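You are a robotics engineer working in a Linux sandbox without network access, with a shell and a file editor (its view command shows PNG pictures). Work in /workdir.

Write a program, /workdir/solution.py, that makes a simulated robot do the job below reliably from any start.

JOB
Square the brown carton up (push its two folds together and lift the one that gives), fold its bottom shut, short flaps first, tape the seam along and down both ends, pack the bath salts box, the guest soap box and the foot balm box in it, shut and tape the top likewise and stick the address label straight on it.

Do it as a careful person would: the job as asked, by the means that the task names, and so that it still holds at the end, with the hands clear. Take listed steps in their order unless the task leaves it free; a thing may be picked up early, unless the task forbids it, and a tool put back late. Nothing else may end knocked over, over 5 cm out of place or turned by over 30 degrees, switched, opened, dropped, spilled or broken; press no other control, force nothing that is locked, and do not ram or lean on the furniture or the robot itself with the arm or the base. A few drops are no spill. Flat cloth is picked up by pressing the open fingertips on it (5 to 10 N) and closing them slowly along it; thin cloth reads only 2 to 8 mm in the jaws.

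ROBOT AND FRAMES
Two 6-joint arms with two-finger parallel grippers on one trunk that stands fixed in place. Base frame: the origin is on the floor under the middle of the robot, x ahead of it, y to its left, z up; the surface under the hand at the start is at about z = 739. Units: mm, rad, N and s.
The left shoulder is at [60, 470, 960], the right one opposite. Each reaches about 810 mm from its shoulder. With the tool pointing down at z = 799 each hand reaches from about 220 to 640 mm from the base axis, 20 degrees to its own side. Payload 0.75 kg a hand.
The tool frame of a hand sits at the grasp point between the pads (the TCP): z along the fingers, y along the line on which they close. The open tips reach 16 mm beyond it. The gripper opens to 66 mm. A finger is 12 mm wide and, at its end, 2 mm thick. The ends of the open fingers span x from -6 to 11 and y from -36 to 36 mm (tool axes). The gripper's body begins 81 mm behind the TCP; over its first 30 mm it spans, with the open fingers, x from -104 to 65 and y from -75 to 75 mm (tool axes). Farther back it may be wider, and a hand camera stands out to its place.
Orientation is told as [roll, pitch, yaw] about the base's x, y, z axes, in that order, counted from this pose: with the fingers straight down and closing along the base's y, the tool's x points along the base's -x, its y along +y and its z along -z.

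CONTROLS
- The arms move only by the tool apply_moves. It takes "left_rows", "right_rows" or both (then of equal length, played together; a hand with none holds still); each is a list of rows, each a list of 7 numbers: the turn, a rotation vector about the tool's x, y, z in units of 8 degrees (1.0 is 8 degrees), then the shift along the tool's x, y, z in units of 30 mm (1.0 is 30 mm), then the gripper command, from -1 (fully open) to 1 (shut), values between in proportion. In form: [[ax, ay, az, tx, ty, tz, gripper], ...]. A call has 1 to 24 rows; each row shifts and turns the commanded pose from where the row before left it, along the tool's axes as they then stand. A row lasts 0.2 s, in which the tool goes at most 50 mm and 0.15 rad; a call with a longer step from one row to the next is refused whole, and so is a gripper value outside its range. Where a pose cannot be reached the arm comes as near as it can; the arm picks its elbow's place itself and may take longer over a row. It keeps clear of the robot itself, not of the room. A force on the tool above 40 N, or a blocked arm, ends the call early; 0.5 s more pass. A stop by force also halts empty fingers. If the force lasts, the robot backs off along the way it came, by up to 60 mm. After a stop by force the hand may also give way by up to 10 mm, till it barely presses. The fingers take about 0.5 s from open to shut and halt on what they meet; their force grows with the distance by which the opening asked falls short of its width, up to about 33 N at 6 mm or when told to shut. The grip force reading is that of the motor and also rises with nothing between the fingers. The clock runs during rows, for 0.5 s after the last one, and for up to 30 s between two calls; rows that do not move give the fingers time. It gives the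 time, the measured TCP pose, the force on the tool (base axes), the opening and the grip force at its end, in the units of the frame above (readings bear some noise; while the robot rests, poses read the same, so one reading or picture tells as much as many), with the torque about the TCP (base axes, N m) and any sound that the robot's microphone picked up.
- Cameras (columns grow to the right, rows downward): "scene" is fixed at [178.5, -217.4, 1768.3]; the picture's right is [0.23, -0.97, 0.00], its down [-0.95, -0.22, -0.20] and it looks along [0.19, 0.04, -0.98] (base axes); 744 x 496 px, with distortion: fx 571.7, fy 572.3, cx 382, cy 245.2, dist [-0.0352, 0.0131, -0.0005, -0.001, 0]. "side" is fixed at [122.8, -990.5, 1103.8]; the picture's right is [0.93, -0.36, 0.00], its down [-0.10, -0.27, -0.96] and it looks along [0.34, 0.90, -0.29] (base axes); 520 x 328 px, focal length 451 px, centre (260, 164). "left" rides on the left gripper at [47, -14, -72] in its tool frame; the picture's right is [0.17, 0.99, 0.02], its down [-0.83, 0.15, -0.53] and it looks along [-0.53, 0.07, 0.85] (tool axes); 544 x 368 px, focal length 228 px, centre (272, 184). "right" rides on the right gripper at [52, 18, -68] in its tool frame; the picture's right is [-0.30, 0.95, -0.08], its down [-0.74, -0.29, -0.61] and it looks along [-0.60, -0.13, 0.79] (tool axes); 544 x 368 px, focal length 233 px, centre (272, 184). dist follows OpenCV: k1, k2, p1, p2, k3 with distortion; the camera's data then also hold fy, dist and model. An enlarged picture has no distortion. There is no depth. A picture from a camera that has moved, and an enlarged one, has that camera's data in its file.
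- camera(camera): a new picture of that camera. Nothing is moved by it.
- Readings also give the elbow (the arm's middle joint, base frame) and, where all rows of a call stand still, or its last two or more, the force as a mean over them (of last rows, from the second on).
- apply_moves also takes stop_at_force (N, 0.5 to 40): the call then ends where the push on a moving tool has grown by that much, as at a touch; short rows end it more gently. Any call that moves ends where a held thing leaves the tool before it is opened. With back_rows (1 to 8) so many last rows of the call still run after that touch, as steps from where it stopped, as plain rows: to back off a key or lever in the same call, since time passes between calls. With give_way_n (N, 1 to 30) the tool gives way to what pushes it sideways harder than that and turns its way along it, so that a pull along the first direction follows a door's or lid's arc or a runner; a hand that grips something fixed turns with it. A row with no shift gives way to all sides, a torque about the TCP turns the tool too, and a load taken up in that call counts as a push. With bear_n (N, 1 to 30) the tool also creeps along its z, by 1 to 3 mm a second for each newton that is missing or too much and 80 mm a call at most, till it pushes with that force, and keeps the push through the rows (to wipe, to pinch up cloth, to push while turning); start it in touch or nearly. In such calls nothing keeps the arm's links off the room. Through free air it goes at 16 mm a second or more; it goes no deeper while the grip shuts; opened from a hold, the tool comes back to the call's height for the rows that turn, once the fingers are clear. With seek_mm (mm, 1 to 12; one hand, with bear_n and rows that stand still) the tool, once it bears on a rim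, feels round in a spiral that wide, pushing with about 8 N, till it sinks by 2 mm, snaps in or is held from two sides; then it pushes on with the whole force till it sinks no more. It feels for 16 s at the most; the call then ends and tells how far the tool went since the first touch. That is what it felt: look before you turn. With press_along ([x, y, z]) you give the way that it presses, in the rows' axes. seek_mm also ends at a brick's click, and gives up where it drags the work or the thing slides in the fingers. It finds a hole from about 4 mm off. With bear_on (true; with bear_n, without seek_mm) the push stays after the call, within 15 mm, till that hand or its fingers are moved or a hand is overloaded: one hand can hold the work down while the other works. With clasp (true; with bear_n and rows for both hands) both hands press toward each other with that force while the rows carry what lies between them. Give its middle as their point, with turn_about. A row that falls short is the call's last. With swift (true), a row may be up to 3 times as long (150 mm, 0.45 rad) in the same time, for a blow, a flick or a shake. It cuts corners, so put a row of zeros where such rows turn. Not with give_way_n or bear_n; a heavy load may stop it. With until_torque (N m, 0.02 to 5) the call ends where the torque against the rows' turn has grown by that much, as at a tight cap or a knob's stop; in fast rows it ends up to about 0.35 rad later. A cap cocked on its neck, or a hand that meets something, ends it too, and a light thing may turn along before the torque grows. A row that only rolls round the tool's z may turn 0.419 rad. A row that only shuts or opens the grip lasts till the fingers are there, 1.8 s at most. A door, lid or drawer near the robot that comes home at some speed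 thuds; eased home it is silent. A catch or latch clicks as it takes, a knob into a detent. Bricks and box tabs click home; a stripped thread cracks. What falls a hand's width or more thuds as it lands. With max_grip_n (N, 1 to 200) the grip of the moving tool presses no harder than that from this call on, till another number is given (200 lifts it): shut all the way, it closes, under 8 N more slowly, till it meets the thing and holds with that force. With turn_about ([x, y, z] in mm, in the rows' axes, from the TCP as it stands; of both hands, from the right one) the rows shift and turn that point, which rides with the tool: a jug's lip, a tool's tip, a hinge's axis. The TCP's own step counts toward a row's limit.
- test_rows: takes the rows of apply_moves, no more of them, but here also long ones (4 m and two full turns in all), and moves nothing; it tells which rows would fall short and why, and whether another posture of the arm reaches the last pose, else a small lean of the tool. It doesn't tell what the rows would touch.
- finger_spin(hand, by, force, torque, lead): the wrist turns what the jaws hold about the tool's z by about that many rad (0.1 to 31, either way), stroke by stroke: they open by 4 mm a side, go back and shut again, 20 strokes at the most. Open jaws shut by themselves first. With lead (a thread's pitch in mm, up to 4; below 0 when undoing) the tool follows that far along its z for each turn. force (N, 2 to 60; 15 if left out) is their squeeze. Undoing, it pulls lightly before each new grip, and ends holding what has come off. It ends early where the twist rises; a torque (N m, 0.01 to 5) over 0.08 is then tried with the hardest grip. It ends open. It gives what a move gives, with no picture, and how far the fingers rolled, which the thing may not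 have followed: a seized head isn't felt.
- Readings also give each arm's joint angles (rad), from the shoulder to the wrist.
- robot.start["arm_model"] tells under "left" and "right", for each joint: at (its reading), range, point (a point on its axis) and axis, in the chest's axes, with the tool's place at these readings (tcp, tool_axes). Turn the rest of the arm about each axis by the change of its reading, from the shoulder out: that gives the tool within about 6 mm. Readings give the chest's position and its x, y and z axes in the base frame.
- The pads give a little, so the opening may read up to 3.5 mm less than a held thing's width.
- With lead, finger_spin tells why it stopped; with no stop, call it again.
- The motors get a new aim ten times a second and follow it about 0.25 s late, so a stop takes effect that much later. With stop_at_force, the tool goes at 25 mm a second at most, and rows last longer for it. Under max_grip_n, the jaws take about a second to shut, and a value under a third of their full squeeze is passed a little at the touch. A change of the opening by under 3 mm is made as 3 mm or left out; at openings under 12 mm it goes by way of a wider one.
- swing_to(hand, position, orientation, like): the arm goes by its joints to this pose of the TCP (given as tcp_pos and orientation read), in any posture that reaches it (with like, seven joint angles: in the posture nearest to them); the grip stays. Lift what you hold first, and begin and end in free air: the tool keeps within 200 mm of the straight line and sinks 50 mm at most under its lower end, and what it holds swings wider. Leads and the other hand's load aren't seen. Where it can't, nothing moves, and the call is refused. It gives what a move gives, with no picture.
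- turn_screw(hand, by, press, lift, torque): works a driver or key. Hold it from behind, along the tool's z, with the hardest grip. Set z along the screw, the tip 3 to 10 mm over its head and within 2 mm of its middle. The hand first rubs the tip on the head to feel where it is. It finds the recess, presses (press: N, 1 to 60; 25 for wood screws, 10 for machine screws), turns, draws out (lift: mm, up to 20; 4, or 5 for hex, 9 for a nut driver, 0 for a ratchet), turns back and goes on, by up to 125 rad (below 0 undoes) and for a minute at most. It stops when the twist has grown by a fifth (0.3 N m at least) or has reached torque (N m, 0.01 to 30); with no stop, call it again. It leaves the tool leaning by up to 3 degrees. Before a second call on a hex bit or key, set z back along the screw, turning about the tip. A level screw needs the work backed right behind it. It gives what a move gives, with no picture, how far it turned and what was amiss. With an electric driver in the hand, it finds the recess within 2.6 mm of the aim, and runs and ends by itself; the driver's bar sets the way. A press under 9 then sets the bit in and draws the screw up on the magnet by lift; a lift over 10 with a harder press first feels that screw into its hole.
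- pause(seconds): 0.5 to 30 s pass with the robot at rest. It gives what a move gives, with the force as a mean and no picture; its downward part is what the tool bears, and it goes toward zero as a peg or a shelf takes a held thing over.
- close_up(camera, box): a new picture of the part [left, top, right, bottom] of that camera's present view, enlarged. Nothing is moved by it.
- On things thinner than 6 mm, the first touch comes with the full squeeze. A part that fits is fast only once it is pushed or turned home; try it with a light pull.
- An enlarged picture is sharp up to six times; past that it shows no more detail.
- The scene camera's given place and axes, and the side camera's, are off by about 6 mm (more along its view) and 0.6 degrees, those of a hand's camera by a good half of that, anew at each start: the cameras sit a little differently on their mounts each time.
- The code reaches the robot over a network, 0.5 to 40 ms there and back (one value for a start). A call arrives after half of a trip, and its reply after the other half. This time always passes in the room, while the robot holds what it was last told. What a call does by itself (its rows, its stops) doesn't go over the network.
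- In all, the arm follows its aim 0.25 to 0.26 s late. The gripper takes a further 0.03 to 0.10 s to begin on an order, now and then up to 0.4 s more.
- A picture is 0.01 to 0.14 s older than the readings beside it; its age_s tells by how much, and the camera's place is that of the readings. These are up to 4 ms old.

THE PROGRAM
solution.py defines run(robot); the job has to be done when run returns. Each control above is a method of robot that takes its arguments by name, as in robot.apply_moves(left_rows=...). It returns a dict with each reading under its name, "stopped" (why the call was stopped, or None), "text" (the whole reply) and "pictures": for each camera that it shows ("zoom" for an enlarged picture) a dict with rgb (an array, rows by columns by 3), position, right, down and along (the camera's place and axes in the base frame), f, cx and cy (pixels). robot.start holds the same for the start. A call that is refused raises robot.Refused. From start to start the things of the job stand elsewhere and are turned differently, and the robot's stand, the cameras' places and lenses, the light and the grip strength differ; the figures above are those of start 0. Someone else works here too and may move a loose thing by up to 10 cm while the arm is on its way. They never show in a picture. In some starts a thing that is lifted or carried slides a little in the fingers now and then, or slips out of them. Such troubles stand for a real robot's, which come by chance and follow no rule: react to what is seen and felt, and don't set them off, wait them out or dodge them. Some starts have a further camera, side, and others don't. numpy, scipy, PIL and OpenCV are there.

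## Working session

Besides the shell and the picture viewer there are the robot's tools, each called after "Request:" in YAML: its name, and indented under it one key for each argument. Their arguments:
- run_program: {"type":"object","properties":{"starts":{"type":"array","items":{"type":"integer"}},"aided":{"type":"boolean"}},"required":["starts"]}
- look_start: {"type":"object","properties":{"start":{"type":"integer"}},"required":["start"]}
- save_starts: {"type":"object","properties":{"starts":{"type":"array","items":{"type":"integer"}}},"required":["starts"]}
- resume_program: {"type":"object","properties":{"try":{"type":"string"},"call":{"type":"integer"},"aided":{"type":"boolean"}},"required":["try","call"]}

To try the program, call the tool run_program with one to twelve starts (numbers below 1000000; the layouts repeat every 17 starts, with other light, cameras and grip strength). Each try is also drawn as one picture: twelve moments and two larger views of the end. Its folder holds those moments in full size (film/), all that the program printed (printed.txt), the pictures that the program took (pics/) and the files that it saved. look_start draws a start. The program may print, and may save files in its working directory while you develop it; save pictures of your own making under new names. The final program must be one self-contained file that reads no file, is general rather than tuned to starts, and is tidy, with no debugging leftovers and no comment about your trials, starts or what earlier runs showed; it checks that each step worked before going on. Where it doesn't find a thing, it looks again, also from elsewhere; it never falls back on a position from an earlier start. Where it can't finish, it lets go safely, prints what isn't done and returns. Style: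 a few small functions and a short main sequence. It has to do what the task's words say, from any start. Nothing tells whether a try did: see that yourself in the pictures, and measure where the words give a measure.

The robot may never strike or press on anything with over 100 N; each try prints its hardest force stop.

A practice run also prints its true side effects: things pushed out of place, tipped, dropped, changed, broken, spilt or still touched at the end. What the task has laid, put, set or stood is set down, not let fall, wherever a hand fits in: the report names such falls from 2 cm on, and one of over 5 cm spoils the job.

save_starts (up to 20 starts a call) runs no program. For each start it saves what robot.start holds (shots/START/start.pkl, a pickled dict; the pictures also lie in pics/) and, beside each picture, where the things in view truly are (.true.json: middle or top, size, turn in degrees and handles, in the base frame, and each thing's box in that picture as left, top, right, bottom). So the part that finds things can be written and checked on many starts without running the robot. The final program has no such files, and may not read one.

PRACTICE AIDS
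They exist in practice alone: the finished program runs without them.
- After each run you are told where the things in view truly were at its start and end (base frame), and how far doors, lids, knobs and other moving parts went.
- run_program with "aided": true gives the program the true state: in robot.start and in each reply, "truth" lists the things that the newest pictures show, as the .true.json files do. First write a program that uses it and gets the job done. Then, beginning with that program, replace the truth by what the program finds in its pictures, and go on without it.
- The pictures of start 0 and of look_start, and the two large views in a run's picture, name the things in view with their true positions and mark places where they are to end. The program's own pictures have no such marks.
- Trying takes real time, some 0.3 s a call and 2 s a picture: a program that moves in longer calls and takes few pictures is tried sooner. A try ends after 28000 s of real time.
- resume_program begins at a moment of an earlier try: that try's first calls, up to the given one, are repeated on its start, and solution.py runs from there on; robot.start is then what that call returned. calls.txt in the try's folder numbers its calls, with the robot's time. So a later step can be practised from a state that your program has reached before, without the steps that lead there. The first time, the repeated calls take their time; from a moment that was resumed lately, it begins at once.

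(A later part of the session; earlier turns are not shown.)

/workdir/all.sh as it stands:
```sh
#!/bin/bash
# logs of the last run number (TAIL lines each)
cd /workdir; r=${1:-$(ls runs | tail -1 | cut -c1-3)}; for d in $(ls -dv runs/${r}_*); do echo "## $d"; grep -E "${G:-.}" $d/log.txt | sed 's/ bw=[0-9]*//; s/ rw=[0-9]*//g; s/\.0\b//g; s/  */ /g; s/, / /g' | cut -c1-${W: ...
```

Request:
run_program:
  starts: [22,37,41,45,46,48,36,39,42,43,44,50]
  aided: true

```text
start 22: the program ran to its end; ended at 1288 s after 638 calls; force stops 0; side effects: none; picture: runs/119_start22/film.png
truly, at the start (base frame, mm): brown carton middle [502.0, -165.0, 736.0], turned -89.0 degrees; bath salts box middle [459.0, 61.0, 754.0], turned 167.0 degrees; brown carton inside top [457.0, -166.0, 812.0], turned -89.0 degrees; guest soap box middle [629.0, 200.0, 749.0], turned -11.0 degrees; foot balm box middle [427.0, 206.0, 752.0], turned 76.0 degrees; address label middle [619.0, 83.0, 809.0], turned -106.0 degrees; brown carton front bottom flap middle [413.0, -167.0, 736.0], turned to 0.0 degrees (shut 90.0, open 0.0); brown carton left bottom flap middle [416.0, -132.0, 742.0], turned to 0.0 degrees (shut 90.0, open 0.0); brown carton back bottom flap middle [417.0, -317.0, 745.0], turned to 0.0 degrees (shut 90.0, open 0.0); brown carton left wall middle [501.0, -130.0, 742.0], turned to 2.0 degrees (shut 90.0, open 0.0); brown carton right bottom flap middle [421.0, -352.0, 738.0], turned to -0.0 degrees (shut 90.0, open 0.0); brown carton back wall middle [505.0, -315.0, 745.0], turned to 178.0 degrees (shut 90.0, open 0.0); brown carton right wall middle [506.0, -350.0, 738.0], turned to 2.0 degrees (shut 90.0, open 0.0); brown carton left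 top flap middle [586.0, -128.0, 742.0], turned to 0.0 degrees (shut 90.0, open 0.0); brown carton front top flap middle [591.0, -163.0, 736.0], turned to 0.0 degrees (shut 90.0, open 0.0); brown carton back top flap middle [594.0, -313.0, 745.0], turned to 0.0 degrees (shut 90.0, open 0.0)
truly, at the end (base frame, mm): brown carton middle [492.0, -94.0, 786.0], turned -50.0 degrees; bath salts box middle [434.0, -139.0, 793.0], turned -139.0 degrees; brown carton inside top [433.0, -143.0, 742.0], turned -50.0 degrees; guest soap box middle [437.0, -105.0, 755.0], turned -139.0 degrees; foot balm box middle [469.0, -144.0, 758.0], turned 41.0 degrees; address label middle [458.0, -132.0, 839.0], turned -140.0 degrees; red tape gun middle [491.0, -559.0, 763.0], turned -47.0 degrees
truly, parts that move: brown carton front bottom flap turns from 90 (shut) to 0 (open) degrees: 0 at the start, -0.2 to 90.4 on the way, 90 at the end; brown carton left bottom flap turns from 90 (shut) to 0 (open) degrees: 0 at the start, -0.4 to 154.1 on the way, 89.7 at the end; brown carton back bottom flap turns from 90 (shut) to 0 (open) degrees: 0 at the start, -3.8 to 90.4 on the way, 90 at the end; brown carton left wall turns from 90 (shut) to 0 (open) degrees: 2 at the start, 2 to 135 on the way, 88.9 at the end; brown carton right bottom flap turns from 90 (shut) to 0 (open) degrees: -0 at the start, -0.9 to 147.7 on the way, 89.7 at the end; brown carton back wall turns from 90 (shut) to 0 (open) degrees: 178 at the start, 45 to 178 on the way, 91.1 at the end; brown carton right wall turns from 90 (shut) to 0 (open) degrees: 2 at the start, 2 to 135 on the way, 88.9 at the end; brown carton left top flap turns from 90 (shut) to 0 (open) degrees: 0 at the start, -1.4 to 153.7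 on the way, 91.6 at the end

start 37: the program ran to its end; ended at 1342 s after 663 calls; force stops 0; side effects: none; picture: runs/119_start37/film.png
truly, at the start (base frame, mm): brown carton middle [444.0, -147.0, 742.0], turned -68.0 degrees; bath salts box middle [385.0, 63.0, 761.0], turned -149.0 degrees; brown carton inside top [402.0, -164.0, 819.0], turned -68.0 degrees; guest soap box middle [384.0, 227.0, 756.0], turned -3.0 degrees; foot balm box middle [259.0, 169.0, 759.0], turned -47.0 degrees; address label middle [525.0, 125.0, 815.0], turned -76.0 degrees; brown carton left bottom flap middle [352.0, -146.0, 749.0], turned to 0.0 degrees (shut 90.0, open 0.0); brown carton front bottom flap middle [361.0, -180.0, 742.0], turned to 0.0 degrees (shut 90.0, open 0.0); brown carton left wall middle [431.0, -115.0, 749.0], turned to 2.0 degrees (shut 90.0, open 0.0); brown carton back bottom flap middle [417.0, -319.0, 751.0], turned to 0.0 degrees (shut 90.0, open 0.0); brown carton left top flap middle [509.0, -83.0, 749.0], turned to 0.0 degrees (shut 90.0, open 0.0); brown carton front top flap middle [526.0, -114.0, 742.0], turned to 0.0 degrees (shut 90.0, open 0.0); brown carton back wall middle [499.0, -286.0, 751.0], turned to 178.0 degrees (shut 90.0, open 0.0); brown carton right bottom flap middle [433.0, -351.0, 745.0], turned to -0.0 degrees (shut 90.0, open 0.0); brown carton right wall middle [512.0, -319.0, 745.0], turned to 2.0 degrees (shut 90.0, open 0.0); label feeder middle [550.0, 131.0, 778.0], turned -76.0 degrees
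truly, at the end (base frame, mm): brown carton middle [476.0, -102.0, 793.0], turned -50.0 degrees; bath salts box middle [426.0, -146.0, 803.0], turned 42.0 degrees; brown carton inside top [417.0, -151.0, 748.0], turned -50.0 degrees; guest soap box middle [422.0, -116.0, 762.0], turned -139.0 degrees; foot balm box middle [456.0, -155.0, 765.0], turned -139.0 degrees; address label middle [440.0, -139.0, 845.0], turned -137.0 degrees; red tape gun middle [569.0, -532.0, 769.0], turned -20.0 degrees
truly, parts that move: brown carton left bottom flap turns from 90 (shut) to 0 (open) degrees: 0 at the start, -1 to 151 on the way, 89.7 at the end; brown carton front bottom flap turns from 90 (shut) to 0 (open) degrees: 0 at the start, -0.3 to 90.3 on the way, 90 at the end; brown carton left wall turns from 90 (shut) to 0 (open) degrees: 2 at the start, 2 to 135 on the way, 88.4 at the end; brown carton back bottom flap turns from 90 (shut) to 0 (open) degrees: 0 at the start, -3.9 to 90.3 on the way, 90 at the end; brown carton left top flap turns from 90 (shut) to 0 (open) degrees: 0 at the start, -1.3 to 155.7 on the way, 90.1 at the end; brown carton front top flap turns from 90 (shut) to 0 (open) degrees: 0 at the start, -0.9 to 90.4 on the way, 90.3 at the end; brown carton back wall turns from 90 (shut) to 0 (open) degrees: 178 at the start, 45 to 178 on the way, 91.6 at the end; brown carton right bottom flap turns from 90 (shut) to 0 (open) degrees: -0 at the start, -0.4 to 149.4 on the way, 89.7 at the end

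start 41: the program ran to its end; ended at 1290 s after 624 calls; force stops 0; side effects: none; picture: runs/119_start41/film.png
truly, at the start (base frame, mm): brown carton middle [434.0, -194.0, 733.0], turned -83.0 degrees; bath salts box middle [392.0, 104.0, 750.0], turned -117.0 degrees; brown carton inside top [390.0, -200.0, 810.0], turned -83.0 degrees; guest soap box middle [255.0, 130.0, 745.0], turned 160.0 degrees; foot balm box middle [461.0, 235.0, 748.0], turned 50.0 degrees; address label middle [550.0, 89.0, 806.0], turned -101.0 degrees; label feeder middle [575.0, 85.0, 769.0], turned -101.0 degrees; brown carton left bottom flap middle [346.0, -170.0, 739.0], turned to 0.0 degrees (shut 90.0, open 0.0); brown carton front bottom flap middle [346.0, -205.0, 733.0], turned to 0.0 degrees (shut 90.0, open 0.0); brown carton left wall middle [430.0, -160.0, 739.0], turned to 2.0 degrees (shut 90.0, open 0.0); brown carton back bottom flap middle [364.0, -354.0, 742.0], turned to 0.0 degrees (shut 90.0, open 0.0); brown carton left top flap middle [514.0, -149.0, 739.0], turned to 0.0 degrees (shut 90.0, open 0.0); brown carton front top flap middle [522.0, -184.0, 733.0], turned to 0.0 degrees (shut 90.0, open 0.0); brown carton back wall middle [453.0, -343.0, 742.0], turned to 178.0 degrees (shut 90.0, open 0.0); brown carton right bottom flap middle [372.0, -388.0, 735.0], turned to -0.0 degrees (shut 90.0, open 0.0); brown carton right wall middle [457.0, -378.0, 735.0], turned to 2.0 degrees (shut 90.0, open 0.0)
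truly, at the end (base frame, mm): brown carton middle [466.0, -96.0, 783.0], turned -48.0 degrees; bath salts box middle [418.0, -142.0, 787.0], turned -137.0 degrees; brown carton inside top [409.0, -147.0, 739.0], turned -48.0 degrees; guest soap box middle [412.0, -114.0, 751.0], turned 44.0 degrees; foot balm box middle [443.0, -151.0, 754.0], turned 42.0 degrees; address label middle [430.0, -137.0, 836.0], turned -136.0 degrees
truly, parts that move: brown carton left bottom flap turns from 90 (shut) to 0 (open) degrees: 0 at the start, -0.5 to 149.7 on the way, 89.7 at the end; brown carton front bottom flap turns from 90 (shut) to 0 (open) degrees: 0 at the start, -0.1 to 90.3 on the way, 90 at the end; brown carton left wall turns from 90 (shut) to 0 (open) degrees: 2 at the start, 2 to 135 on the way, 88.1 at the end; brown carton back bottom flap turns from 90 (shut) to 0 (open) degrees: 0 at the start, -4.1 to 90.3 on the way, 90 at the end; brown carton left top flap turns from 90 (shut) to 0 (open) degrees: 0 at the start, -1.2 to 149.9 on the way, 90 at the end; brown carton front top flap turns from 90 (shut) to 0 (open) degrees: 0 at the start, -0.2 to 90.3 on the way, 90.3 at the end; brown carton back wall turns from 90 (shut) to 0 (open) degrees: 178 at the start, 45 to 178 on the way, 91.9 at the end; brown carton right bottom flap turns from 90 (shut) to 0 (open) degrees: -0 at the start, -0 to 148.4 on the way, 89.7 at the end

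start 45: the program ran to its end; ended at 1378 s after 621 calls; force stops 0; side effects: none; picture: runs/119_start45/film.png
truly, at the start (base frame, mm): brown carton middle [336.0, -249.0, 732.0], turned -101.0 degrees; bath salts box middle [402.0, -29.0, 750.0], turned 160.0 degrees; brown carton inside top [293.0, -241.0, 809.0], turned -101.0 degrees; guest soap box middle [421.0, 235.0, 745.0], turned -19.0 degrees; foot balm box middle [350.0, 124.0, 748.0], turned -23.0 degrees; address label middle [570.0, -74.0, 806.0], turned -67.0 degrees; brown carton left wall middle [343.0, -215.0, 739.0], turned to 2.0 degrees (shut 90.0, open 0.0); brown carton left top flap middle [427.0, -232.0, 739.0], turned to 0.0 degrees (shut 90.0, open 0.0); brown carton front top flap middle [424.0, -267.0, 732.0], turned to 0.0 degrees (shut 90.0, open 0.0); brown carton back wall middle [307.0, -396.0, 741.0], turned to 178.0 degrees (shut 90.0, open 0.0); brown carton back top flap middle [394.0, -414.0, 741.0], turned to 0.0 degrees (shut 90.0, open 0.0); brown carton left bottom flap middle [260.0, -198.0, 739.0], turned to 0.0 degrees (shut 90.0, open 0.0); brown carton front bottom flap middle [249.0, -232.0, 732.0], turned to 0.0 degrees (shut 90.0, open 0.0); brown carton back bottom flap middle [220.0, -379.0, 741.0], turned to 0.0 degrees (shut 90.0, open 0.0); label feeder middle [594.0, -64.0, 768.0], turned -67.0 degrees; red tape gun middle [354.0, -632.0, 759.0], turned 3.0 degrees
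truly, at the end (base frame, mm): brown carton middle [356.0, -238.0, 857.0], turned -48.0 degrees; bath salts box middle [486.0, 135.0, 750.0], turned 45.0 degrees; brown carton inside top [413.0, -187.0, 901.0], turned -48.0 degrees; guest soap box middle [421.0, 235.0, 745.0], turned -19.0 degrees; foot balm box middle [350.0, 124.0, 748.0], turned -23.0 degrees; address label middle [570.0, -74.0, 806.0], turned -67.0 degrees; red tape gun middle [344.0, -631.0, 759.0], turned 3.0 degrees
truly, parts that move: brown carton left wall turns from 90 (shut) to 0 (open) degrees: 2 at the start, 2 to 135 on the way, 88.7 at the end; brown carton left top flap turns from 90 (shut) to 0 (open) degrees: 0 at the start, 0 to 0.3 on the way, 0.1 at the end; brown carton front top flap turns from 90 (shut) to 0 (open) degrees: 0 at the start, -0.8 to 2.5 on the way, 0.5 at the end; brown carton back wall turns from 90 (shut) to 0 (open) degrees: 178 at the start, 45 to 178 on the way, 91.3 at the end; brown carton back top flap turns from 90 (shut) to 0 (open) degrees: 0 at the start, 0 to 3.5 on the way, 0.5 at the end; brown carton left bottom flap turns from 90 (shut) to 0 (open) degrees: 0 at the start, 0 to 150.4 on the way, 90.2 at the end; brown carton front bottom flap turns from 90 (shut) to 0 (open) degrees: 0 at the start, -0.3 to 90.3 on the way, 90.3 at the end; brown carton back bottom flap turns from 90 (shut) to 0 (open) degrees: 0 at the start, -3.7 to 90.3 on the way, 90.3 at the end

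start 46: the program ran to its end; ended at 1283 s after 634 calls; force stops 0; side effects: none; picture: runs/119_start46/film.png
truly, at the start (base frame, mm): brown carton middle [442.0, -58.0, 732.0], turned -80.0 degrees; bath salts box middle [410.0, 303.0, 750.0], turned -78.0 degrees; brown carton inside top [398.0, -66.0, 809.0], turned -80.0 degrees; guest soap box middle [420.0, 168.0, 745.0], turned 175.0 degrees; foot balm box middle [647.0, 329.0, 748.0], turned 118.0 degrees; address label middle [581.0, 201.0, 806.0], turned -95.0 degrees; brown carton left bottom flap middle [352.0, -39.0, 739.0], turned to 0.0 degrees (shut 90.0, open 0.0); brown carton front bottom flap middle [355.0, -74.0, 732.0], turned to 0.0 degrees (shut 90.0, open 0.0); brown carton left wall middle [436.0, -24.0, 739.0], turned to 2.0 degrees (shut 90.0, open 0.0); brown carton back bottom flap middle [381.0, -222.0, 741.0], turned to 0.0 degrees (shut 90.0, open 0.0); brown carton left top flap middle [520.0, -9.0, 739.0], turned to 0.0 degrees (shut 90.0, open 0.0); brown carton front top flap middle [530.0, -43.0, 732.0], turned to 0.0 degrees (shut 90.0, open 0.0); brown carton back wall middle [469.0, -206.0, 741.0], turned to 178.0 degrees (shut 90.0, open 0.0); brown carton right bottom flap middle [391.0, -256.0, 735.0], turned to -0.0 degrees (shut 90.0, open 0.0); brown carton right wall middle [475.0, -241.0, 735.0], turned to 2.0 degrees (shut 90.0, open 0.0); brown carton back top flap middle [556.0, -190.0, 741.0], turned to 0.0 degrees (shut 90.0, open 0.0)
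truly, at the end (base frame, mm): brown carton middle [471.0, -107.0, 783.0], turned -53.0 degrees; bath salts box middle [416.0, -148.0, 787.0], turned -142.0 degrees; brown carton inside top [410.0, -153.0, 738.0], turned -53.0 degrees; guest soap box middle [416.0, -113.0, 751.0], turned 38.0 degrees; address label middle [438.0, -151.0, 835.0], turned -144.0 degrees
truly, parts that move: brown carton left bottom flap turns from 90 (shut) to 0 (open) degrees: 0 at the start, -0.2 to 148.5 on the way, 89.7 at the end; brown carton front bottom flap turns from 90 (shut) to 0 (open) degrees: 0 at the start, -0.2 to 90.3 on the way, 90 at the end; brown carton left wall turns from 90 (shut) to 0 (open) degrees: 2 at the start, 2 to 135 on the way, 89.3 at the end; brown carton back bottom flap turns from 90 (shut) to 0 (open) degrees: 0 at the start, -3.8 to 90.3 on the way, 90 at the end; brown carton left top flap turns from 90 (shut) to 0 (open) degrees: 0 at the start, 0 to 151.2 on the way, 90 at the end; brown carton front top flap turns from 90 (shut) to 0 (open) degrees: 0 at the start, -1 to 90.3 on the way, 90.3 at the end; brown carton back wall turns from 90 (shut) to 0 (open) degrees: 178 at the start, 45 to 178 on the way, 90.7 at the end; brown carton right bottom flap turns from 90 (shut) to 0 (open) degrees: -0 at the start, -0 to 150.4 on the way, 89.7 at the end

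start 48: the program ran to its end; ended at 1318 s after 601 calls; force stops 0; side effects: none; picture: runs/119_start48/film.png
truly, at the start (base frame, mm): bath salts box middle [341.0, 128.0, 750.0], turned 56.0 degrees; brown carton inside top [457.0, -233.0, 810.0], turned -115.0 degrees; guest soap box middle [366.0, 12.0, 745.0], turned -128.0 degrees; foot balm box middle [322.0, -102.0, 748.0], turned 116.0 degrees; address label middle [527.0, 10.0, 806.0], turned -55.0 degrees; brown carton back bottom flap middle [354.0, -350.0, 742.0], turned to 0.0 degrees (shut 90.0, open 0.0); brown carton front bottom flap middle [417.0, -214.0, 733.0], turned to 0.0 degrees (shut 90.0, open 0.0); brown carton left bottom flap middle [435.0, -184.0, 739.0], turned to 0.0 degrees (shut 90.0, open 0.0); brown carton back wall middle [434.0, -387.0, 742.0], turned to 178.0 degrees (shut 90.0, open 0.0); brown carton right bottom flap middle [342.0, -383.0, 736.0], turned to -0.0 degrees (shut 90.0, open 0.0); brown carton left wall middle [512.0, -220.0, 739.0], turned to 2.0 degrees (shut 90.0, open 0.0); brown carton back top flap middle [515.0, -425.0, 742.0], turned to 0.0 degrees (shut 90.0, open 0.0); brown carton front top flap middle [578.0, -289.0, 733.0], turned to 0.0 degrees (shut 90.0, open 0.0); brown carton left top flap middle [589.0, -256.0, 739.0], turned to 0.0 degrees (shut 90.0, open 0.0); label feeder middle [548.0, 25.0, 769.0], turned -55.0 degrees; carton leaflet middle [800.0, -291.0, 864.0], turned -70.0 degrees
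truly, at the end (base frame, mm): brown carton middle [355.0, -227.0, 858.0], turned -47.0 degrees; bath salts box middle [378.0, 247.0, 750.0], turned 0.0 degrees; brown carton inside top [410.0, -175.0, 902.0], turned -47.0 degrees; guest soap box middle [379.0, 147.0, 745.0], turned -179.0 degrees; foot balm box middle [256.0, 244.0, 748.0], turned 0.0 degrees; address label middle [527.0, 10.0, 806.0], turned -55.0 degrees; red tape gun middle [522.0, -660.0, 760.0], turned -14.0 degrees
truly, parts that move: brown carton back bottom flap turns from 90 (shut) to 0 (open) degrees: 0 at the start, -4.2 to 90.3 on the way, 90.3 at the end; brown carton front bottom flap turns from 90 (shut) to 0 (open) degrees: 0 at the start, -0.1 to 90.3 on the way, 90.2 at the end; brown carton left bottom flap turns from 90 (shut) to 0 (open) degrees: 0 at the start, -0.1 to 148.9 on the way, 90.1 at the end; brown carton back wall turns from 90 (shut) to 0 (open) degrees: 178 at the start, 45 to 178 on the way, 91.5 at the end; brown carton right bottom flap turns from 90 (shut) to 0 (open) degrees: -0 at the start, -0.1 to 149.2 on the way, 90.1 at the end; brown carton left wall turns from 90 (shut) to 0 (open) degrees: 2 at the start, 2 to 135 on the way, 88.5 at the end; brown carton back top flap turns from 90 (shut) to 0 (open) degrees: 0 at the start, 0 to 4.2 on the way, 0.7 at the end; brown carton front top flap turns from 90 (shut) to 0 (open) degrees: 0 at the start, 0 to 2.5 on the way, 1.1 at the end

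start 36: the program ran to its end; ended at 1631 s after 787 calls; force stops 1, the hardest at 40 N; side effects: none; picture: runs/119_start36/film.png
truly, at the start (base frame, mm): brown carton middle [388.0, -163.0, 735.0], turned -116.0 degrees; bath salts box middle [393.0, 194.0, 754.0], turned -69.0 degrees; brown carton inside top [348.0, -144.0, 812.0], turned -116.0 degrees; guest soap box middle [313.0, 55.0, 749.0], turned -91.0 degrees; foot balm box middle [472.0, 31.0, 752.0], turned -77.0 degrees; address label middle [580.0, 77.0, 808.0], turned -99.0 degrees; brown carton left bottom flap middle [327.0, -94.0, 741.0], turned to 0.0 degrees (shut 90.0, open 0.0); brown carton front bottom flap middle [308.0, -124.0, 735.0], turned to 0.0 degrees (shut 90.0, open 0.0); brown carton left wall middle [403.0, -131.0, 741.0], turned to 2.0 degrees (shut 90.0, open 0.0); brown carton back bottom flap middle [243.0, -260.0, 744.0], turned to 0.0 degrees (shut 90.0, open 0.0); brown carton back wall middle [324.0, -298.0, 744.0], turned to 178.0 degrees (shut 90.0, open 0.0); brown carton left top flap middle [480.0, -168.0, 741.0], turned to 0.0 degrees (shut 90.0, open 0.0); brown carton right bottom flap middle [232.0, -293.0, 737.0], turned to -0.0 degrees (shut 90.0, open 0.0); brown carton front top flap middle [468.0, -201.0, 735.0], turned to 0.0 degrees (shut 90.0, open 0.0); brown carton back top flap middle [404.0, -336.0, 744.0], turned to 0.0 degrees (shut 90.0, open 0.0); label feeder middle [605.0, 73.0, 771.0], turned -99.0 degrees
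truly, at the end (base frame, mm): brown carton middle [390.0, -150.0, 785.0], turned -127.0 degrees; bath salts box middle [333.0, -114.0, 795.0], turned 146.0 degrees; brown carton inside top [328.0, -104.0, 741.0], turned -127.0 degrees; guest soap box middle [364.0, -102.0, 755.0], turned -37.0 degrees; foot balm box middle [331.0, -144.0, 758.0], turned -34.0 degrees; address label middle [580.0, 77.0, 808.0], turned -99.0 degrees; red tape gun middle [454.0, -492.0, 762.0], turned 30.0 degrees
truly, parts that move: brown carton left bottom flap turns from 90 (shut) to 0 (open) degrees: 0 at the start, 0 to 148.2 on the way, 89.7 at the end; brown carton front bottom flap turns from 90 (shut) to 0 (open) degrees: 0 at the start, -0.5 to 90.3 on the way, 90 at the end; brown carton left wall turns from 90 (shut) to 0 (open) degrees: 2 at the start, 2 to 135 on the way, 88.1 at the end; brown carton back bottom flap turns from 90 (shut) to 0 (open) degrees: 0 at the start, -4.1 to 90.3 on the way, 90 at the end; brown carton back wall turns from 90 (shut) to 0 (open) degrees: 178 at the start, 45 to 178 on the way, 91.9 at the end; brown carton left top flap turns from 90 (shut) to 0 (open) degrees: 0 at the start, -0.1 to 151 on the way, 90.2 at the end; brown carton right bottom flap turns from 90 (shut) to 0 (open) degrees: -0 at the start, -0.6 to 148.3 on the way, 89.7 at the end; brown carton front top flap turns from 90 (shut) to 0 (open) degrees: 0 at the start, -0.2 to 90.3 on the way, 53.3 at the end

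start 39: the program ran to its end; ended at 1453 s after 707 calls; force stops 0; side effects: none; picture: runs/119_start39/film.png
truly, at the start (base frame, mm): brown carton middle [502.0, -165.0, 736.0], turned -89.0 degrees; bath salts box middle [459.0, 61.0, 754.0], turned 167.0 degrees; brown carton inside top [457.0, -166.0, 812.0], turned -89.0 degrees; guest soap box middle [629.0, 199.0, 749.0], turned -11.0 degrees; foot balm box middle [427.0, 206.0, 752.0], turned 76.0 degrees; address label middle [619.0, 83.0, 809.0], turned -107.0 degrees; brown carton left bottom flap middle [416.0, -132.0, 742.0], turned to 0.0 degrees (shut 90.0, open 0.0); brown carton front bottom flap middle [413.0, -167.0, 736.0], turned to 0.0 degrees (shut 90.0, open 0.0); brown carton left wall middle [501.0, -130.0, 742.0], turned to 2.0 degrees (shut 90.0, open 0.0); brown carton back bottom flap middle [417.0, -317.0, 745.0], turned to 0.0 degrees (shut 90.0, open 0.0); brown carton right bottom flap middle [421.0, -352.0, 738.0], turned to -0.0 degrees (shut 90.0, open 0.0); brown carton back wall middle [505.0, -315.0, 745.0], turned to 178.0 degrees (shut 90.0, open 0.0); brown carton left top flap middle [586.0, -128.0, 742.0], turned to 0.0 degrees (shut 90.0, open 0.0); brown carton right wall middle [506.0, -350.0, 738.0], turned to 2.0 degrees (shut 90.0, open 0.0); brown carton front top flap middle [591.0, -163.0, 736.0], turned to 0.0 degrees (shut 90.0, open 0.0); brown carton back top flap middle [594.0, -313.0, 745.0], turned to 0.0 degrees (shut 90.0, open 0.0)
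truly, at the end (base frame, mm): brown carton middle [482.0, -93.0, 786.0], turned -52.0 degrees; bath salts box middle [430.0, -135.0, 793.0], turned 41.0 degrees; brown carton inside top [422.0, -141.0, 742.0], turned -52.0 degrees; guest soap box middle [431.0, -101.0, 755.0], turned -139.0 degrees; foot balm box middle [460.0, -143.0, 758.0], turned 41.0 degrees; address label middle [449.0, -139.0, 839.0], turned -143.0 degrees; red tape gun middle [486.0, -555.0, 763.0], turned -46.0 degrees
truly, parts that move: brown carton left bottom flap turns from 90 (shut) to 0 (open) degrees: 0 at the start, -1.1 to 151.7 on the way, 89.7 at the end; brown carton front bottom flap turns from 90 (shut) to 0 (open) degrees: 0 at the start, -0.2 to 90.4 on the way, 90 at the end; brown carton left wall turns from 90 (shut) to 0 (open) degrees: 2 at the start, 2 to 135 on the way, 87.5 at the end; brown carton back bottom flap turns from 90 (shut) to 0 (open) degrees: 0 at the start, -4.1 to 90.4 on the way, 90 at the end; brown carton right bottom flap turns from 90 (shut) to 0 (open) degrees: -0 at the start, -0 to 150.2 on the way, 89.7 at the end; brown carton back wall turns from 90 (shut) to 0 (open) degrees: 178 at the start, 45 to 178 on the way, 92.5 at the end; brown carton left top flap turns from 90 (shut) to 0 (open) degrees: 0 at the start, -1.2 to 154.2 on the way, 92.5 at the end; brown carton right wall turns from 90 (shut) to 0 (open) degrees: 2 at the start, 2 to 135 on the way, 87.5 at the end

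start 42: the program ran to its end; ended at 1276 s after 654 calls; force stops 0; side effects: none; picture: runs/119_start42/film.png
truly, at the start (base frame, mm): brown carton middle [495.0, -66.0, 741.0], turned -76.0 degrees; bath salts box middle [458.0, 141.0, 758.0], turned -160.0 degrees; brown carton inside top [451.0, -77.0, 818.0], turned -76.0 degrees; guest soap box middle [328.0, 153.0, 754.0], turned -63.0 degrees; foot balm box middle [361.0, 325.0, 756.0], turned 5.0 degrees; address label middle [503.0, 329.0, 814.0], turned -91.0 degrees; label feeder middle [529.0, 328.0, 777.0], turned -91.0 degrees; brown carton left bottom flap middle [404.0, -53.0, 747.0], turned to 0.0 degrees (shut 90.0, open 0.0); brown carton front bottom flap middle [408.0, -88.0, 741.0], turned to 0.0 degrees (shut 90.0, open 0.0); brown carton left wall middle [486.0, -32.0, 747.0], turned to 2.0 degrees (shut 90.0, open 0.0); brown carton left top flap middle [569.0, -11.0, 747.0], turned to 0.0 degrees (shut 90.0, open 0.0); brown carton back bottom flap middle [445.0, -233.0, 750.0], turned to 0.0 degrees (shut 90.0, open 0.0); brown carton front top flap middle [581.0, -45.0, 741.0], turned to 0.0 degrees (shut 90.0, open 0.0); brown carton right bottom flap middle [457.0, -266.0, 744.0], turned to -0.0 degrees (shut 90.0, open 0.0); brown carton back wall middle [531.0, -212.0, 750.0], turned to 178.0 degrees (shut 90.0, open 0.0); brown carton right wall middle [540.0, -246.0, 744.0], turned to 2.0 degrees (shut 90.0, open 0.0)
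truly, at the end (base frame, mm): brown carton middle [475.0, -108.0, 792.0], turned -49.0 degrees; bath salts box middle [420.0, -159.0, 796.0], turned -137.0 degrees; brown carton inside top [417.0, -158.0, 747.0], turned -49.0 degrees; guest soap box middle [419.0, -126.0, 759.0], turned -138.0 degrees; foot balm box middle [455.0, -160.0, 762.0], turned 43.0 degrees; address label middle [440.0, -151.0, 844.0], turned -137.0 degrees
truly, parts that move: brown carton left bottom flap turns from 90 (shut) to 0 (open) degrees: 0 at the start, 0 to 148.3 on the way, 89.7 at the end; brown carton front bottom flap turns from 90 (shut) to 0 (open) degrees: 0 at the start, -0.1 to 90.3 on the way, 90 at the end; brown carton left wall turns from 90 (shut) to 0 (open) degrees: 2 at the start, 2 to 135 on the way, 88.1 at the end; brown carton left top flap turns from 90 (shut) to 0 (open) degrees: 0 at the start, -0.1 to 150 on the way, 90 at the end; brown carton back bottom flap turns from 90 (shut) to 0 (open) degrees: 0 at the start, -3.8 to 90.3 on the way, 90 at the end; brown carton front top flap turns from 90 (shut) to 0 (open) degrees: 0 at the start, -0.3 to 90.3 on the way, 90.3 at the end; brown carton right bottom flap turns from 90 (shut) to 0 (open) degrees: -0 at the start, -0.5 to 149.1 on the way, 89.7 at the end; brown carton back wall turns from 90 (shut) to 0 (open) degrees: 178 at the start, 45 to 178 on the way, 91.9 at the end

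start 43: the program ran to its end; ended at 1495 s after 767 calls; force stops 1, the hardest at 40 N; side effects: none; picture: runs/119_start43/film.png
truly, at the start (base frame, mm): brown carton middle [496.0, -114.0, 742.0], turned -115.0 degrees; bath salts box middle [481.0, 155.0, 759.0], turned 175.0 degrees; brown carton inside top [455.0, -96.0, 819.0], turned -115.0 degrees; guest soap box middle [498.0, 246.0, 754.0], turned 164.0 degrees; foot balm box middle [373.0, 59.0, 757.0], turned 59.0 degrees; address label middle [652.0, 77.0, 815.0], turned -110.0 degrees; brown carton back bottom flap middle [352.0, -214.0, 751.0], turned to 0.0 degrees (shut 90.0, open 0.0); brown carton right bottom flap middle [341.0, -247.0, 744.0], turned to -0.0 degrees (shut 90.0, open 0.0); brown carton front bottom flap middle [415.0, -77.0, 742.0], turned to 0.0 degrees (shut 90.0, open 0.0); brown carton back wall middle [433.0, -251.0, 751.0], turned to 178.0 degrees (shut 90.0, open 0.0); brown carton left bottom flap middle [433.0, -47.0, 748.0], turned to 0.0 degrees (shut 90.0, open 0.0); brown carton left wall middle [510.0, -82.0, 748.0], turned to 2.0 degrees (shut 90.0, open 0.0); brown carton back top flap middle [514.0, -287.0, 751.0], turned to 0.0 degrees (shut 90.0, open 0.0); brown carton front top flap middle [576.0, -151.0, 742.0], turned to 0.0 degrees (shut 90.0, open 0.0); brown carton left top flap middle [587.0, -118.0, 748.0], turned to 0.0 degrees (shut 90.0, open 0.0); red tape gun middle [404.0, -446.0, 769.0], turned -48.0 degrees
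truly, at the end (base frame, mm): brown carton middle [459.0, -105.0, 792.0], turned -50.0 degrees; bath salts box middle [407.0, -151.0, 796.0], turned 41.0 degrees; brown carton inside top [400.0, -154.0, 748.0], turned -50.0 degrees; guest soap box middle [403.0, -120.0, 760.0], turned 40.0 degrees; foot balm box middle [444.0, -159.0, 763.0], turned 42.0 degrees; address label middle [431.0, -149.0, 845.0], turned -141.0 degrees; red tape gun middle [405.0, -444.0, 769.0], turned -48.0 degrees
truly, parts that move: brown carton back bottom flap turns from 90 (shut) to 0 (open) degrees: 0 at the start, -3.6 to 90.3 on the way, 90 at the end; brown carton right bottom flap turns from 90 (shut) to 0 (open) degrees: -0 at the start, -0.2 to 148.2 on the way, 89.7 at the end; brown carton front bottom flap turns from 90 (shut) to 0 (open) degrees: 0 at the start, -1.1 to 90.3 on the way, 90 at the end; brown carton back wall turns from 90 (shut) to 0 (open) degrees: 178 at the start, 45 to 178 on the way, 91.1 at the end; brown carton left bottom flap turns from 90 (shut) to 0 (open) degrees: 0 at the start, -0.2 to 148.6 on the way, 89.7 at the end; brown carton left wall turns from 90 (shut) to 0 (open) degrees: 2 at the start, 2 to 135 on the way, 88.9 at the end; brown carton back top flap turns from 90 (shut) to 0 (open) degrees: 0 at the start, 0 to 90.3 on the way, 90.2 at the end; brown carton front top flap turns from 90 (shut) to 0 (open) degrees: 0 at the start, -0.7 to 90.3 on the way, 90.3 at the end

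start 44: the program ran to its end; ended at 1268 s after 625 calls; force stops 0; side effects: none; picture: runs/119_start44/film.png
truly, at the start (base frame, mm): brown carton middle [427.0, -240.0, 732.0], turned -96.0 degrees; bath salts box middle [400.0, -50.0, 750.0], turned -159.0 degrees; brown carton inside top [382.0, -235.0, 809.0], turned -96.0 degrees; guest soap box middle [377.0, 179.0, 745.0], turned -82.0 degrees; foot balm box middle [347.0, 63.0, 748.0], turned 11.0 degrees; address label middle [553.0, -10.0, 806.0], turned -91.0 degrees; brown carton left wall middle [430.0, -205.0, 739.0], turned to 2.0 degrees (shut 90.0, open 0.0); brown carton front bottom flap middle [338.0, -230.0, 732.0], turned to 0.0 degrees (shut 90.0, open 0.0); brown carton left bottom flap middle [346.0, -196.0, 739.0], turned to 0.0 degrees (shut 90.0, open 0.0); brown carton back wall middle [410.0, -389.0, 741.0], turned to 178.0 degrees (shut 90.0, open 0.0); brown carton back bottom flap middle [322.0, -379.0, 741.0], turned to 0.0 degrees (shut 90.0, open 0.0); brown carton front top flap middle [515.0, -250.0, 732.0], turned to 0.0 degrees (shut 90.0, open 0.0); brown carton left top flap middle [515.0, -215.0, 739.0], turned to 0.0 degrees (shut 90.0, open 0.0); brown carton right wall middle [406.0, -424.0, 735.0], turned to 2.0 degrees (shut 90.0, open 0.0); brown carton back top flap middle [498.0, -399.0, 741.0], turned to 0.0 degrees (shut 90.0, open 0.0); brown carton right bottom flap middle [322.0, -415.0, 735.0], turned to -0.0 degrees (shut 90.0, open 0.0)
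truly, at the end (base frame, mm): brown carton middle [477.0, -110.0, 783.0], turned -53.0 degrees; bath salts box middle [423.0, -154.0, 788.0], turned -141.0 degrees; brown carton inside top [415.0, -156.0, 738.0], turned -53.0 degrees; guest soap box middle [421.0, -122.0, 751.0], turned -142.0 degrees; foot balm box middle [452.0, -166.0, 754.0], turned -141.0 degrees; address label middle [440.0, -148.0, 835.0], turned -139.0 degrees; red tape gun middle [420.0, -635.0, 759.0], turned -38.0 degrees
truly, parts that move: brown carton left wall turns from 90 (shut) to 0 (open) degrees: 2 at the start, 2 to 135 on the way, 88.1 at the end; brown carton front bottom flap turns from 90 (shut) to 0 (open) degrees: 0 at the start, -0.1 to 90.3 on the way, 90 at the end; brown carton left bottom flap turns from 90 (shut) to 0 (open) degrees: 0 at the start, 0 to 150.2 on the way, 89.7 at the end; brown carton back wall turns from 90 (shut) to 0 (open) degrees: 178 at the start, 45 to 178 on the way, 91.9 at the end; brown carton back bottom flap turns from 90 (shut) to 0 (open) degrees: 0 at the start, -3.9 to 90.3 on the way, 90 at the end; brown carton front top flap turns from 90 (shut) to 0 (open) degrees: 0 at the start, -0.2 to 90.4 on the way, 90.3 at the end; brown carton left top flap turns from 90 (shut) to 0 (open) degrees: 0 at the start, -0.2 to 153.3 on the way, 90.1 at the end; brown carton right wall turns from 90 (shut) to 0 (open) degrees: 2 at the start, 2 to 135 on the way, 88.1 at the end

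start 50: the program ran to its end; ended at 1308 s after 668 calls; force stops 0; side effects: none; picture: runs/119_start50/film.png
truly, at the start (base frame, mm): brown carton middle [389.0, -88.0, 742.0], turned -74.0 degrees; bath salts box middle [418.0, 127.0, 759.0], turned 110.0 degrees; brown carton inside top [346.0, -100.0, 818.0], turned -74.0 degrees; guest soap box middle [495.0, 306.0, 754.0], turned 29.0 degrees; foot balm box middle [359.0, 322.0, 757.0], turned 111.0 degrees; address label middle [586.0, 53.0, 815.0], turned -78.0 degrees; brown carton left bottom flap middle [298.0, -77.0, 748.0], turned to 0.0 degrees (shut 90.0, open 0.0); brown carton front bottom flap middle [304.0, -112.0, 742.0], turned to 0.0 degrees (shut 90.0, open 0.0); brown carton left wall middle [380.0, -54.0, 748.0], turned to 2.0 degrees (shut 90.0, open 0.0); brown carton back bottom flap middle [344.0, -256.0, 751.0], turned to 0.0 degrees (shut 90.0, open 0.0); brown carton back wall middle [429.0, -232.0, 751.0], turned to 178.0 degrees (shut 90.0, open 0.0); brown carton left top flap middle [462.0, -31.0, 748.0], turned to 0.0 degrees (shut 90.0, open 0.0); brown carton front top flap middle [475.0, -64.0, 742.0], turned to 0.0 degrees (shut 90.0, open 0.0); brown carton right bottom flap middle [357.0, -289.0, 744.0], turned to -0.0 degrees (shut 90.0, open 0.0); label feeder middle [612.0, 59.0, 777.0], turned -78.0 degrees; brown carton right wall middle [439.0, -266.0, 744.0], turned to 2.0 degrees (shut 90.0, open 0.0)
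truly, at the end (base frame, mm): brown carton middle [450.0, -109.0, 792.0], turned -50.0 degrees; bath salts box middle [398.0, -159.0, 796.0], turned 43.0 degrees; brown carton inside top [391.0, -159.0, 748.0], turned -50.0 degrees; guest soap box middle [395.0, -125.0, 760.0], turned 40.0 degrees; foot balm box middle [428.0, -166.0, 763.0], turned 42.0 degrees; address label middle [421.0, -156.0, 845.0], turned -141.0 degrees; red tape gun middle [481.0, -527.0, 769.0], turned -38.0 degrees
truly, parts that move: brown carton left bottom flap turns from 90 (shut) to 0 (open) degrees: 0 at the start, 0 to 149.3 on the way, 89.7 at the end; brown carton front bottom flap turns from 90 (shut) to 0 (open) degrees: 0 at the start, -0.1 to 90.3 on the way, 90 at the end; brown carton left wall turns from 90 (shut) to 0 (open) degrees: 2 at the start, 2 to 135 on the way, 87.5 at the end; brown carton back bottom flap turns from 90 (shut) to 0 (open) degrees: 0 at the start, -3.8 to 90.3 on the way, 90 at the end; brown carton back wall turns from 90 (shut) to 0 (open) degrees: 178 at the start, 45 to 178 on the way, 92.5 at the end; brown carton left top flap turns from 90 (shut) to 0 (open) degrees: 0 at the start, 0 to 149.3 on the way, 90.1 at the end; brown carton front top flap turns from 90 (shut) to 0 (open) degrees: 0 at the start, -0.2 to 90.4 on the way, 90.3 at the end; brown carton right bottom flap turns from 90 (shut) to 0 (open) degrees: -0 at the start, -0.7 to 149.7 on the way, 89.7 at the end
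```

```bash
cd /workdir; G='== done [7]|Failed|Error|MISHAP|shown|force on|label|thud' TAIL=9 W=150 ./all.sh 119 | sed 's/np.float64//g'
```

```text
## runs/119_start22
[288] shown [(1) (1) (1)]
[602] shown [(1) (1) (1)]
[615] label (array([-5.4 -0.5 0. ]) (-0.5209010890296003))
[637] label lies [6.4 1.9 0. ] 0.3
[637] == done 6 stick_label 
[638] == done 7 return_gun 
## runs/119_start36
[325] shown [(1) (0) (1)]
[325] MISHAP shut_and_tape dev.Mishap: the tape does not cover the seam and both ends ['shut_and_tape']
[405] shown [(1) (0) (1)]
[405] MISHAP shut_and_tape dev.Mishap: the tape does not cover the seam and both ends ['shut_and_tape']
[473] shown [(1) (1) (1)]
[769] STOP ['stopped in row 2 (left hand): the force on the tool passed its limit at 40 N (the readings are from after the stop); the commanded pose i
 raise Failed("a place is out of reach")
dev.Failed: a place is out of reach
## runs/119_start37
[340] shown [(1) (1) (1)]
[629] shown [(1) (1) (1)]
[641] label (array([-1.  4.5 0. ]) (-1.2875058945713456))
[662] label lies [3.8 2.3 0. ] 3
[662] == done 6 stick_label 
[663] == done 7 return_gun 
## runs/119_start39
[285] shown [(1) (0.6) (0.8)]
[285] MISHAP shut_and_tape dev.Mishap: the tape does not cover the seam and both ends ['shut_and_tape']
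[362] shown [(1) (1) (1)]
[671] shown [(1) (1) (1)]
[685] label (array([-13.9 0.3 0. ]) (1.025027445944639))
[706] label lies [13.1 -2. 0. ] -1.2
[706] == done 6 stick_label 
[707] == done 7 return_gun 
## runs/119_start41
[299] shown [(1) (1) (1)]
[586] shown [(1) (1) (1)]
[601] label (array([-3.3 1.1 0. ]) (-2.677833859940905))
[623] label lies [ 4.4 -1.5 0. ] 2.8
[623] == done 6 stick_label 
[624] == done 7 return_gun 
## runs/119_start42
[299] shown [(1) (1) (1)]
[431] MISHAP pack_box dev.Mishap: a thing slipped out of the fingers ['pack_box' 'pick_box' 'move' 'move' 'play']
[618] shown [(1) (1) (1)]
[632] label (array([-0.9 5.2 0. ]) (-1.5328919387582003))
[653] label lies [ 7.5 -1.5 0. ] 2.2
[653] == done 6 stick_label 
[654] == done 7 return_gun 
## runs/119_start43
[125] STOP ['stopped in row 5 (left hand): the force on the tool passed its limit at 40 N (the readings are from after the stop); the commanded pose i
[371] shown [(1) (1) (1)]
[664] shown [(1) (0.6) (1)]
[664] MISHAP shut_and_tape dev.Mishap: the tape does not cover the seam and both ends ['shut_and_tape']
[731] shown [(1) (1) (1)]
[744] label (array([-17.1 -1.8 0. ]) (-0.13953207498601292))
[766] label lies [14.3 2.6 0. ] -1
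[766] == done 6 stick_label 
[767] == done 7 return_gun 
## runs/119_start44
[293] shown [(1) (1) (1)]
[587] shown [(1) (1) (1)]
[601] label (array([-5.6 1.9 0. ]) (-3.666642974956614))
[624] label lies [6.8 0.7 0. ] 3.8
[624] == done 6 stick_label 
[625] == done 7 return_gun 
## runs/119_start45
[324] shown [(1) (0.6) (1)]
[324] MISHAP shut_and_tape dev.Mishap: the tape does not cover the seam and both ends ['shut_and_tape']
[393] shown [(1) (0.6) (1)]
[393] MISHAP shut_and_tape dev.Mishap: the tape does not cover the seam and both ends ['shut_and_tape']
[474] shown [(1) (0.6) (1)]
[474] MISHAP shut_and_tape dev.Mishap: the tape does not cover the seam and both ends ['shut_and_tape']
[543] shown [(1) (0.6) (1)]
[543] MISHAP shut_and_tape dev.Mishap: the tape does not cover the seam and both ends ['shut_and_tape']
[621] shown [(1) (0.6) (1)]
## runs/119_start46
[295] shown [(1) (1) (1)]
[597] shown [(1) (1) (1)]
[611] label (array([-14.  -2.2 0. ]) (1.698402485347502))
[633] label lies [14.5 -1.4 0. ] -1.6
[633] == done 6 stick_label 
[634] == done 7 return_gun 
## runs/119_start48
[320] shown [(0.9523809523809523) (0) (1)]
[320] MISHAP shut_and_tape dev.Mishap: the tape does not cover the seam and both ends ['shut_and_tape']
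[390] shown [(0.9523809523809523) (0) (1)]
[390] MISHAP shut_and_tape dev.Mishap: the tape does not cover the seam and both ends ['shut_and_tape']
[460] shown [(0.9523809523809523) (0) (1)]
[460] MISHAP shut_and_tape dev.Mishap: the tape does not cover the seam and both ends ['shut_and_tape']
[529] shown [(0.9523809523809523) (0) (1)]
[529] MISHAP shut_and_tape dev.Mishap: the tape does not cover the seam and both ends ['shut_and_tape']
[601] shown [(0.9523809523809523) (0) (1)]
## runs/119_start50
[306] shown [(1) (1) (1)]
[609] shown [(1) (1) (1)]
[646] label (array([-17.4 -2.  0. ]) (0.8475151804016771))
[667] label lies [14.4 0.7 0. ] -0.7
[667] == done 6 stick_label 
[668] == done 7 return_gun 
```

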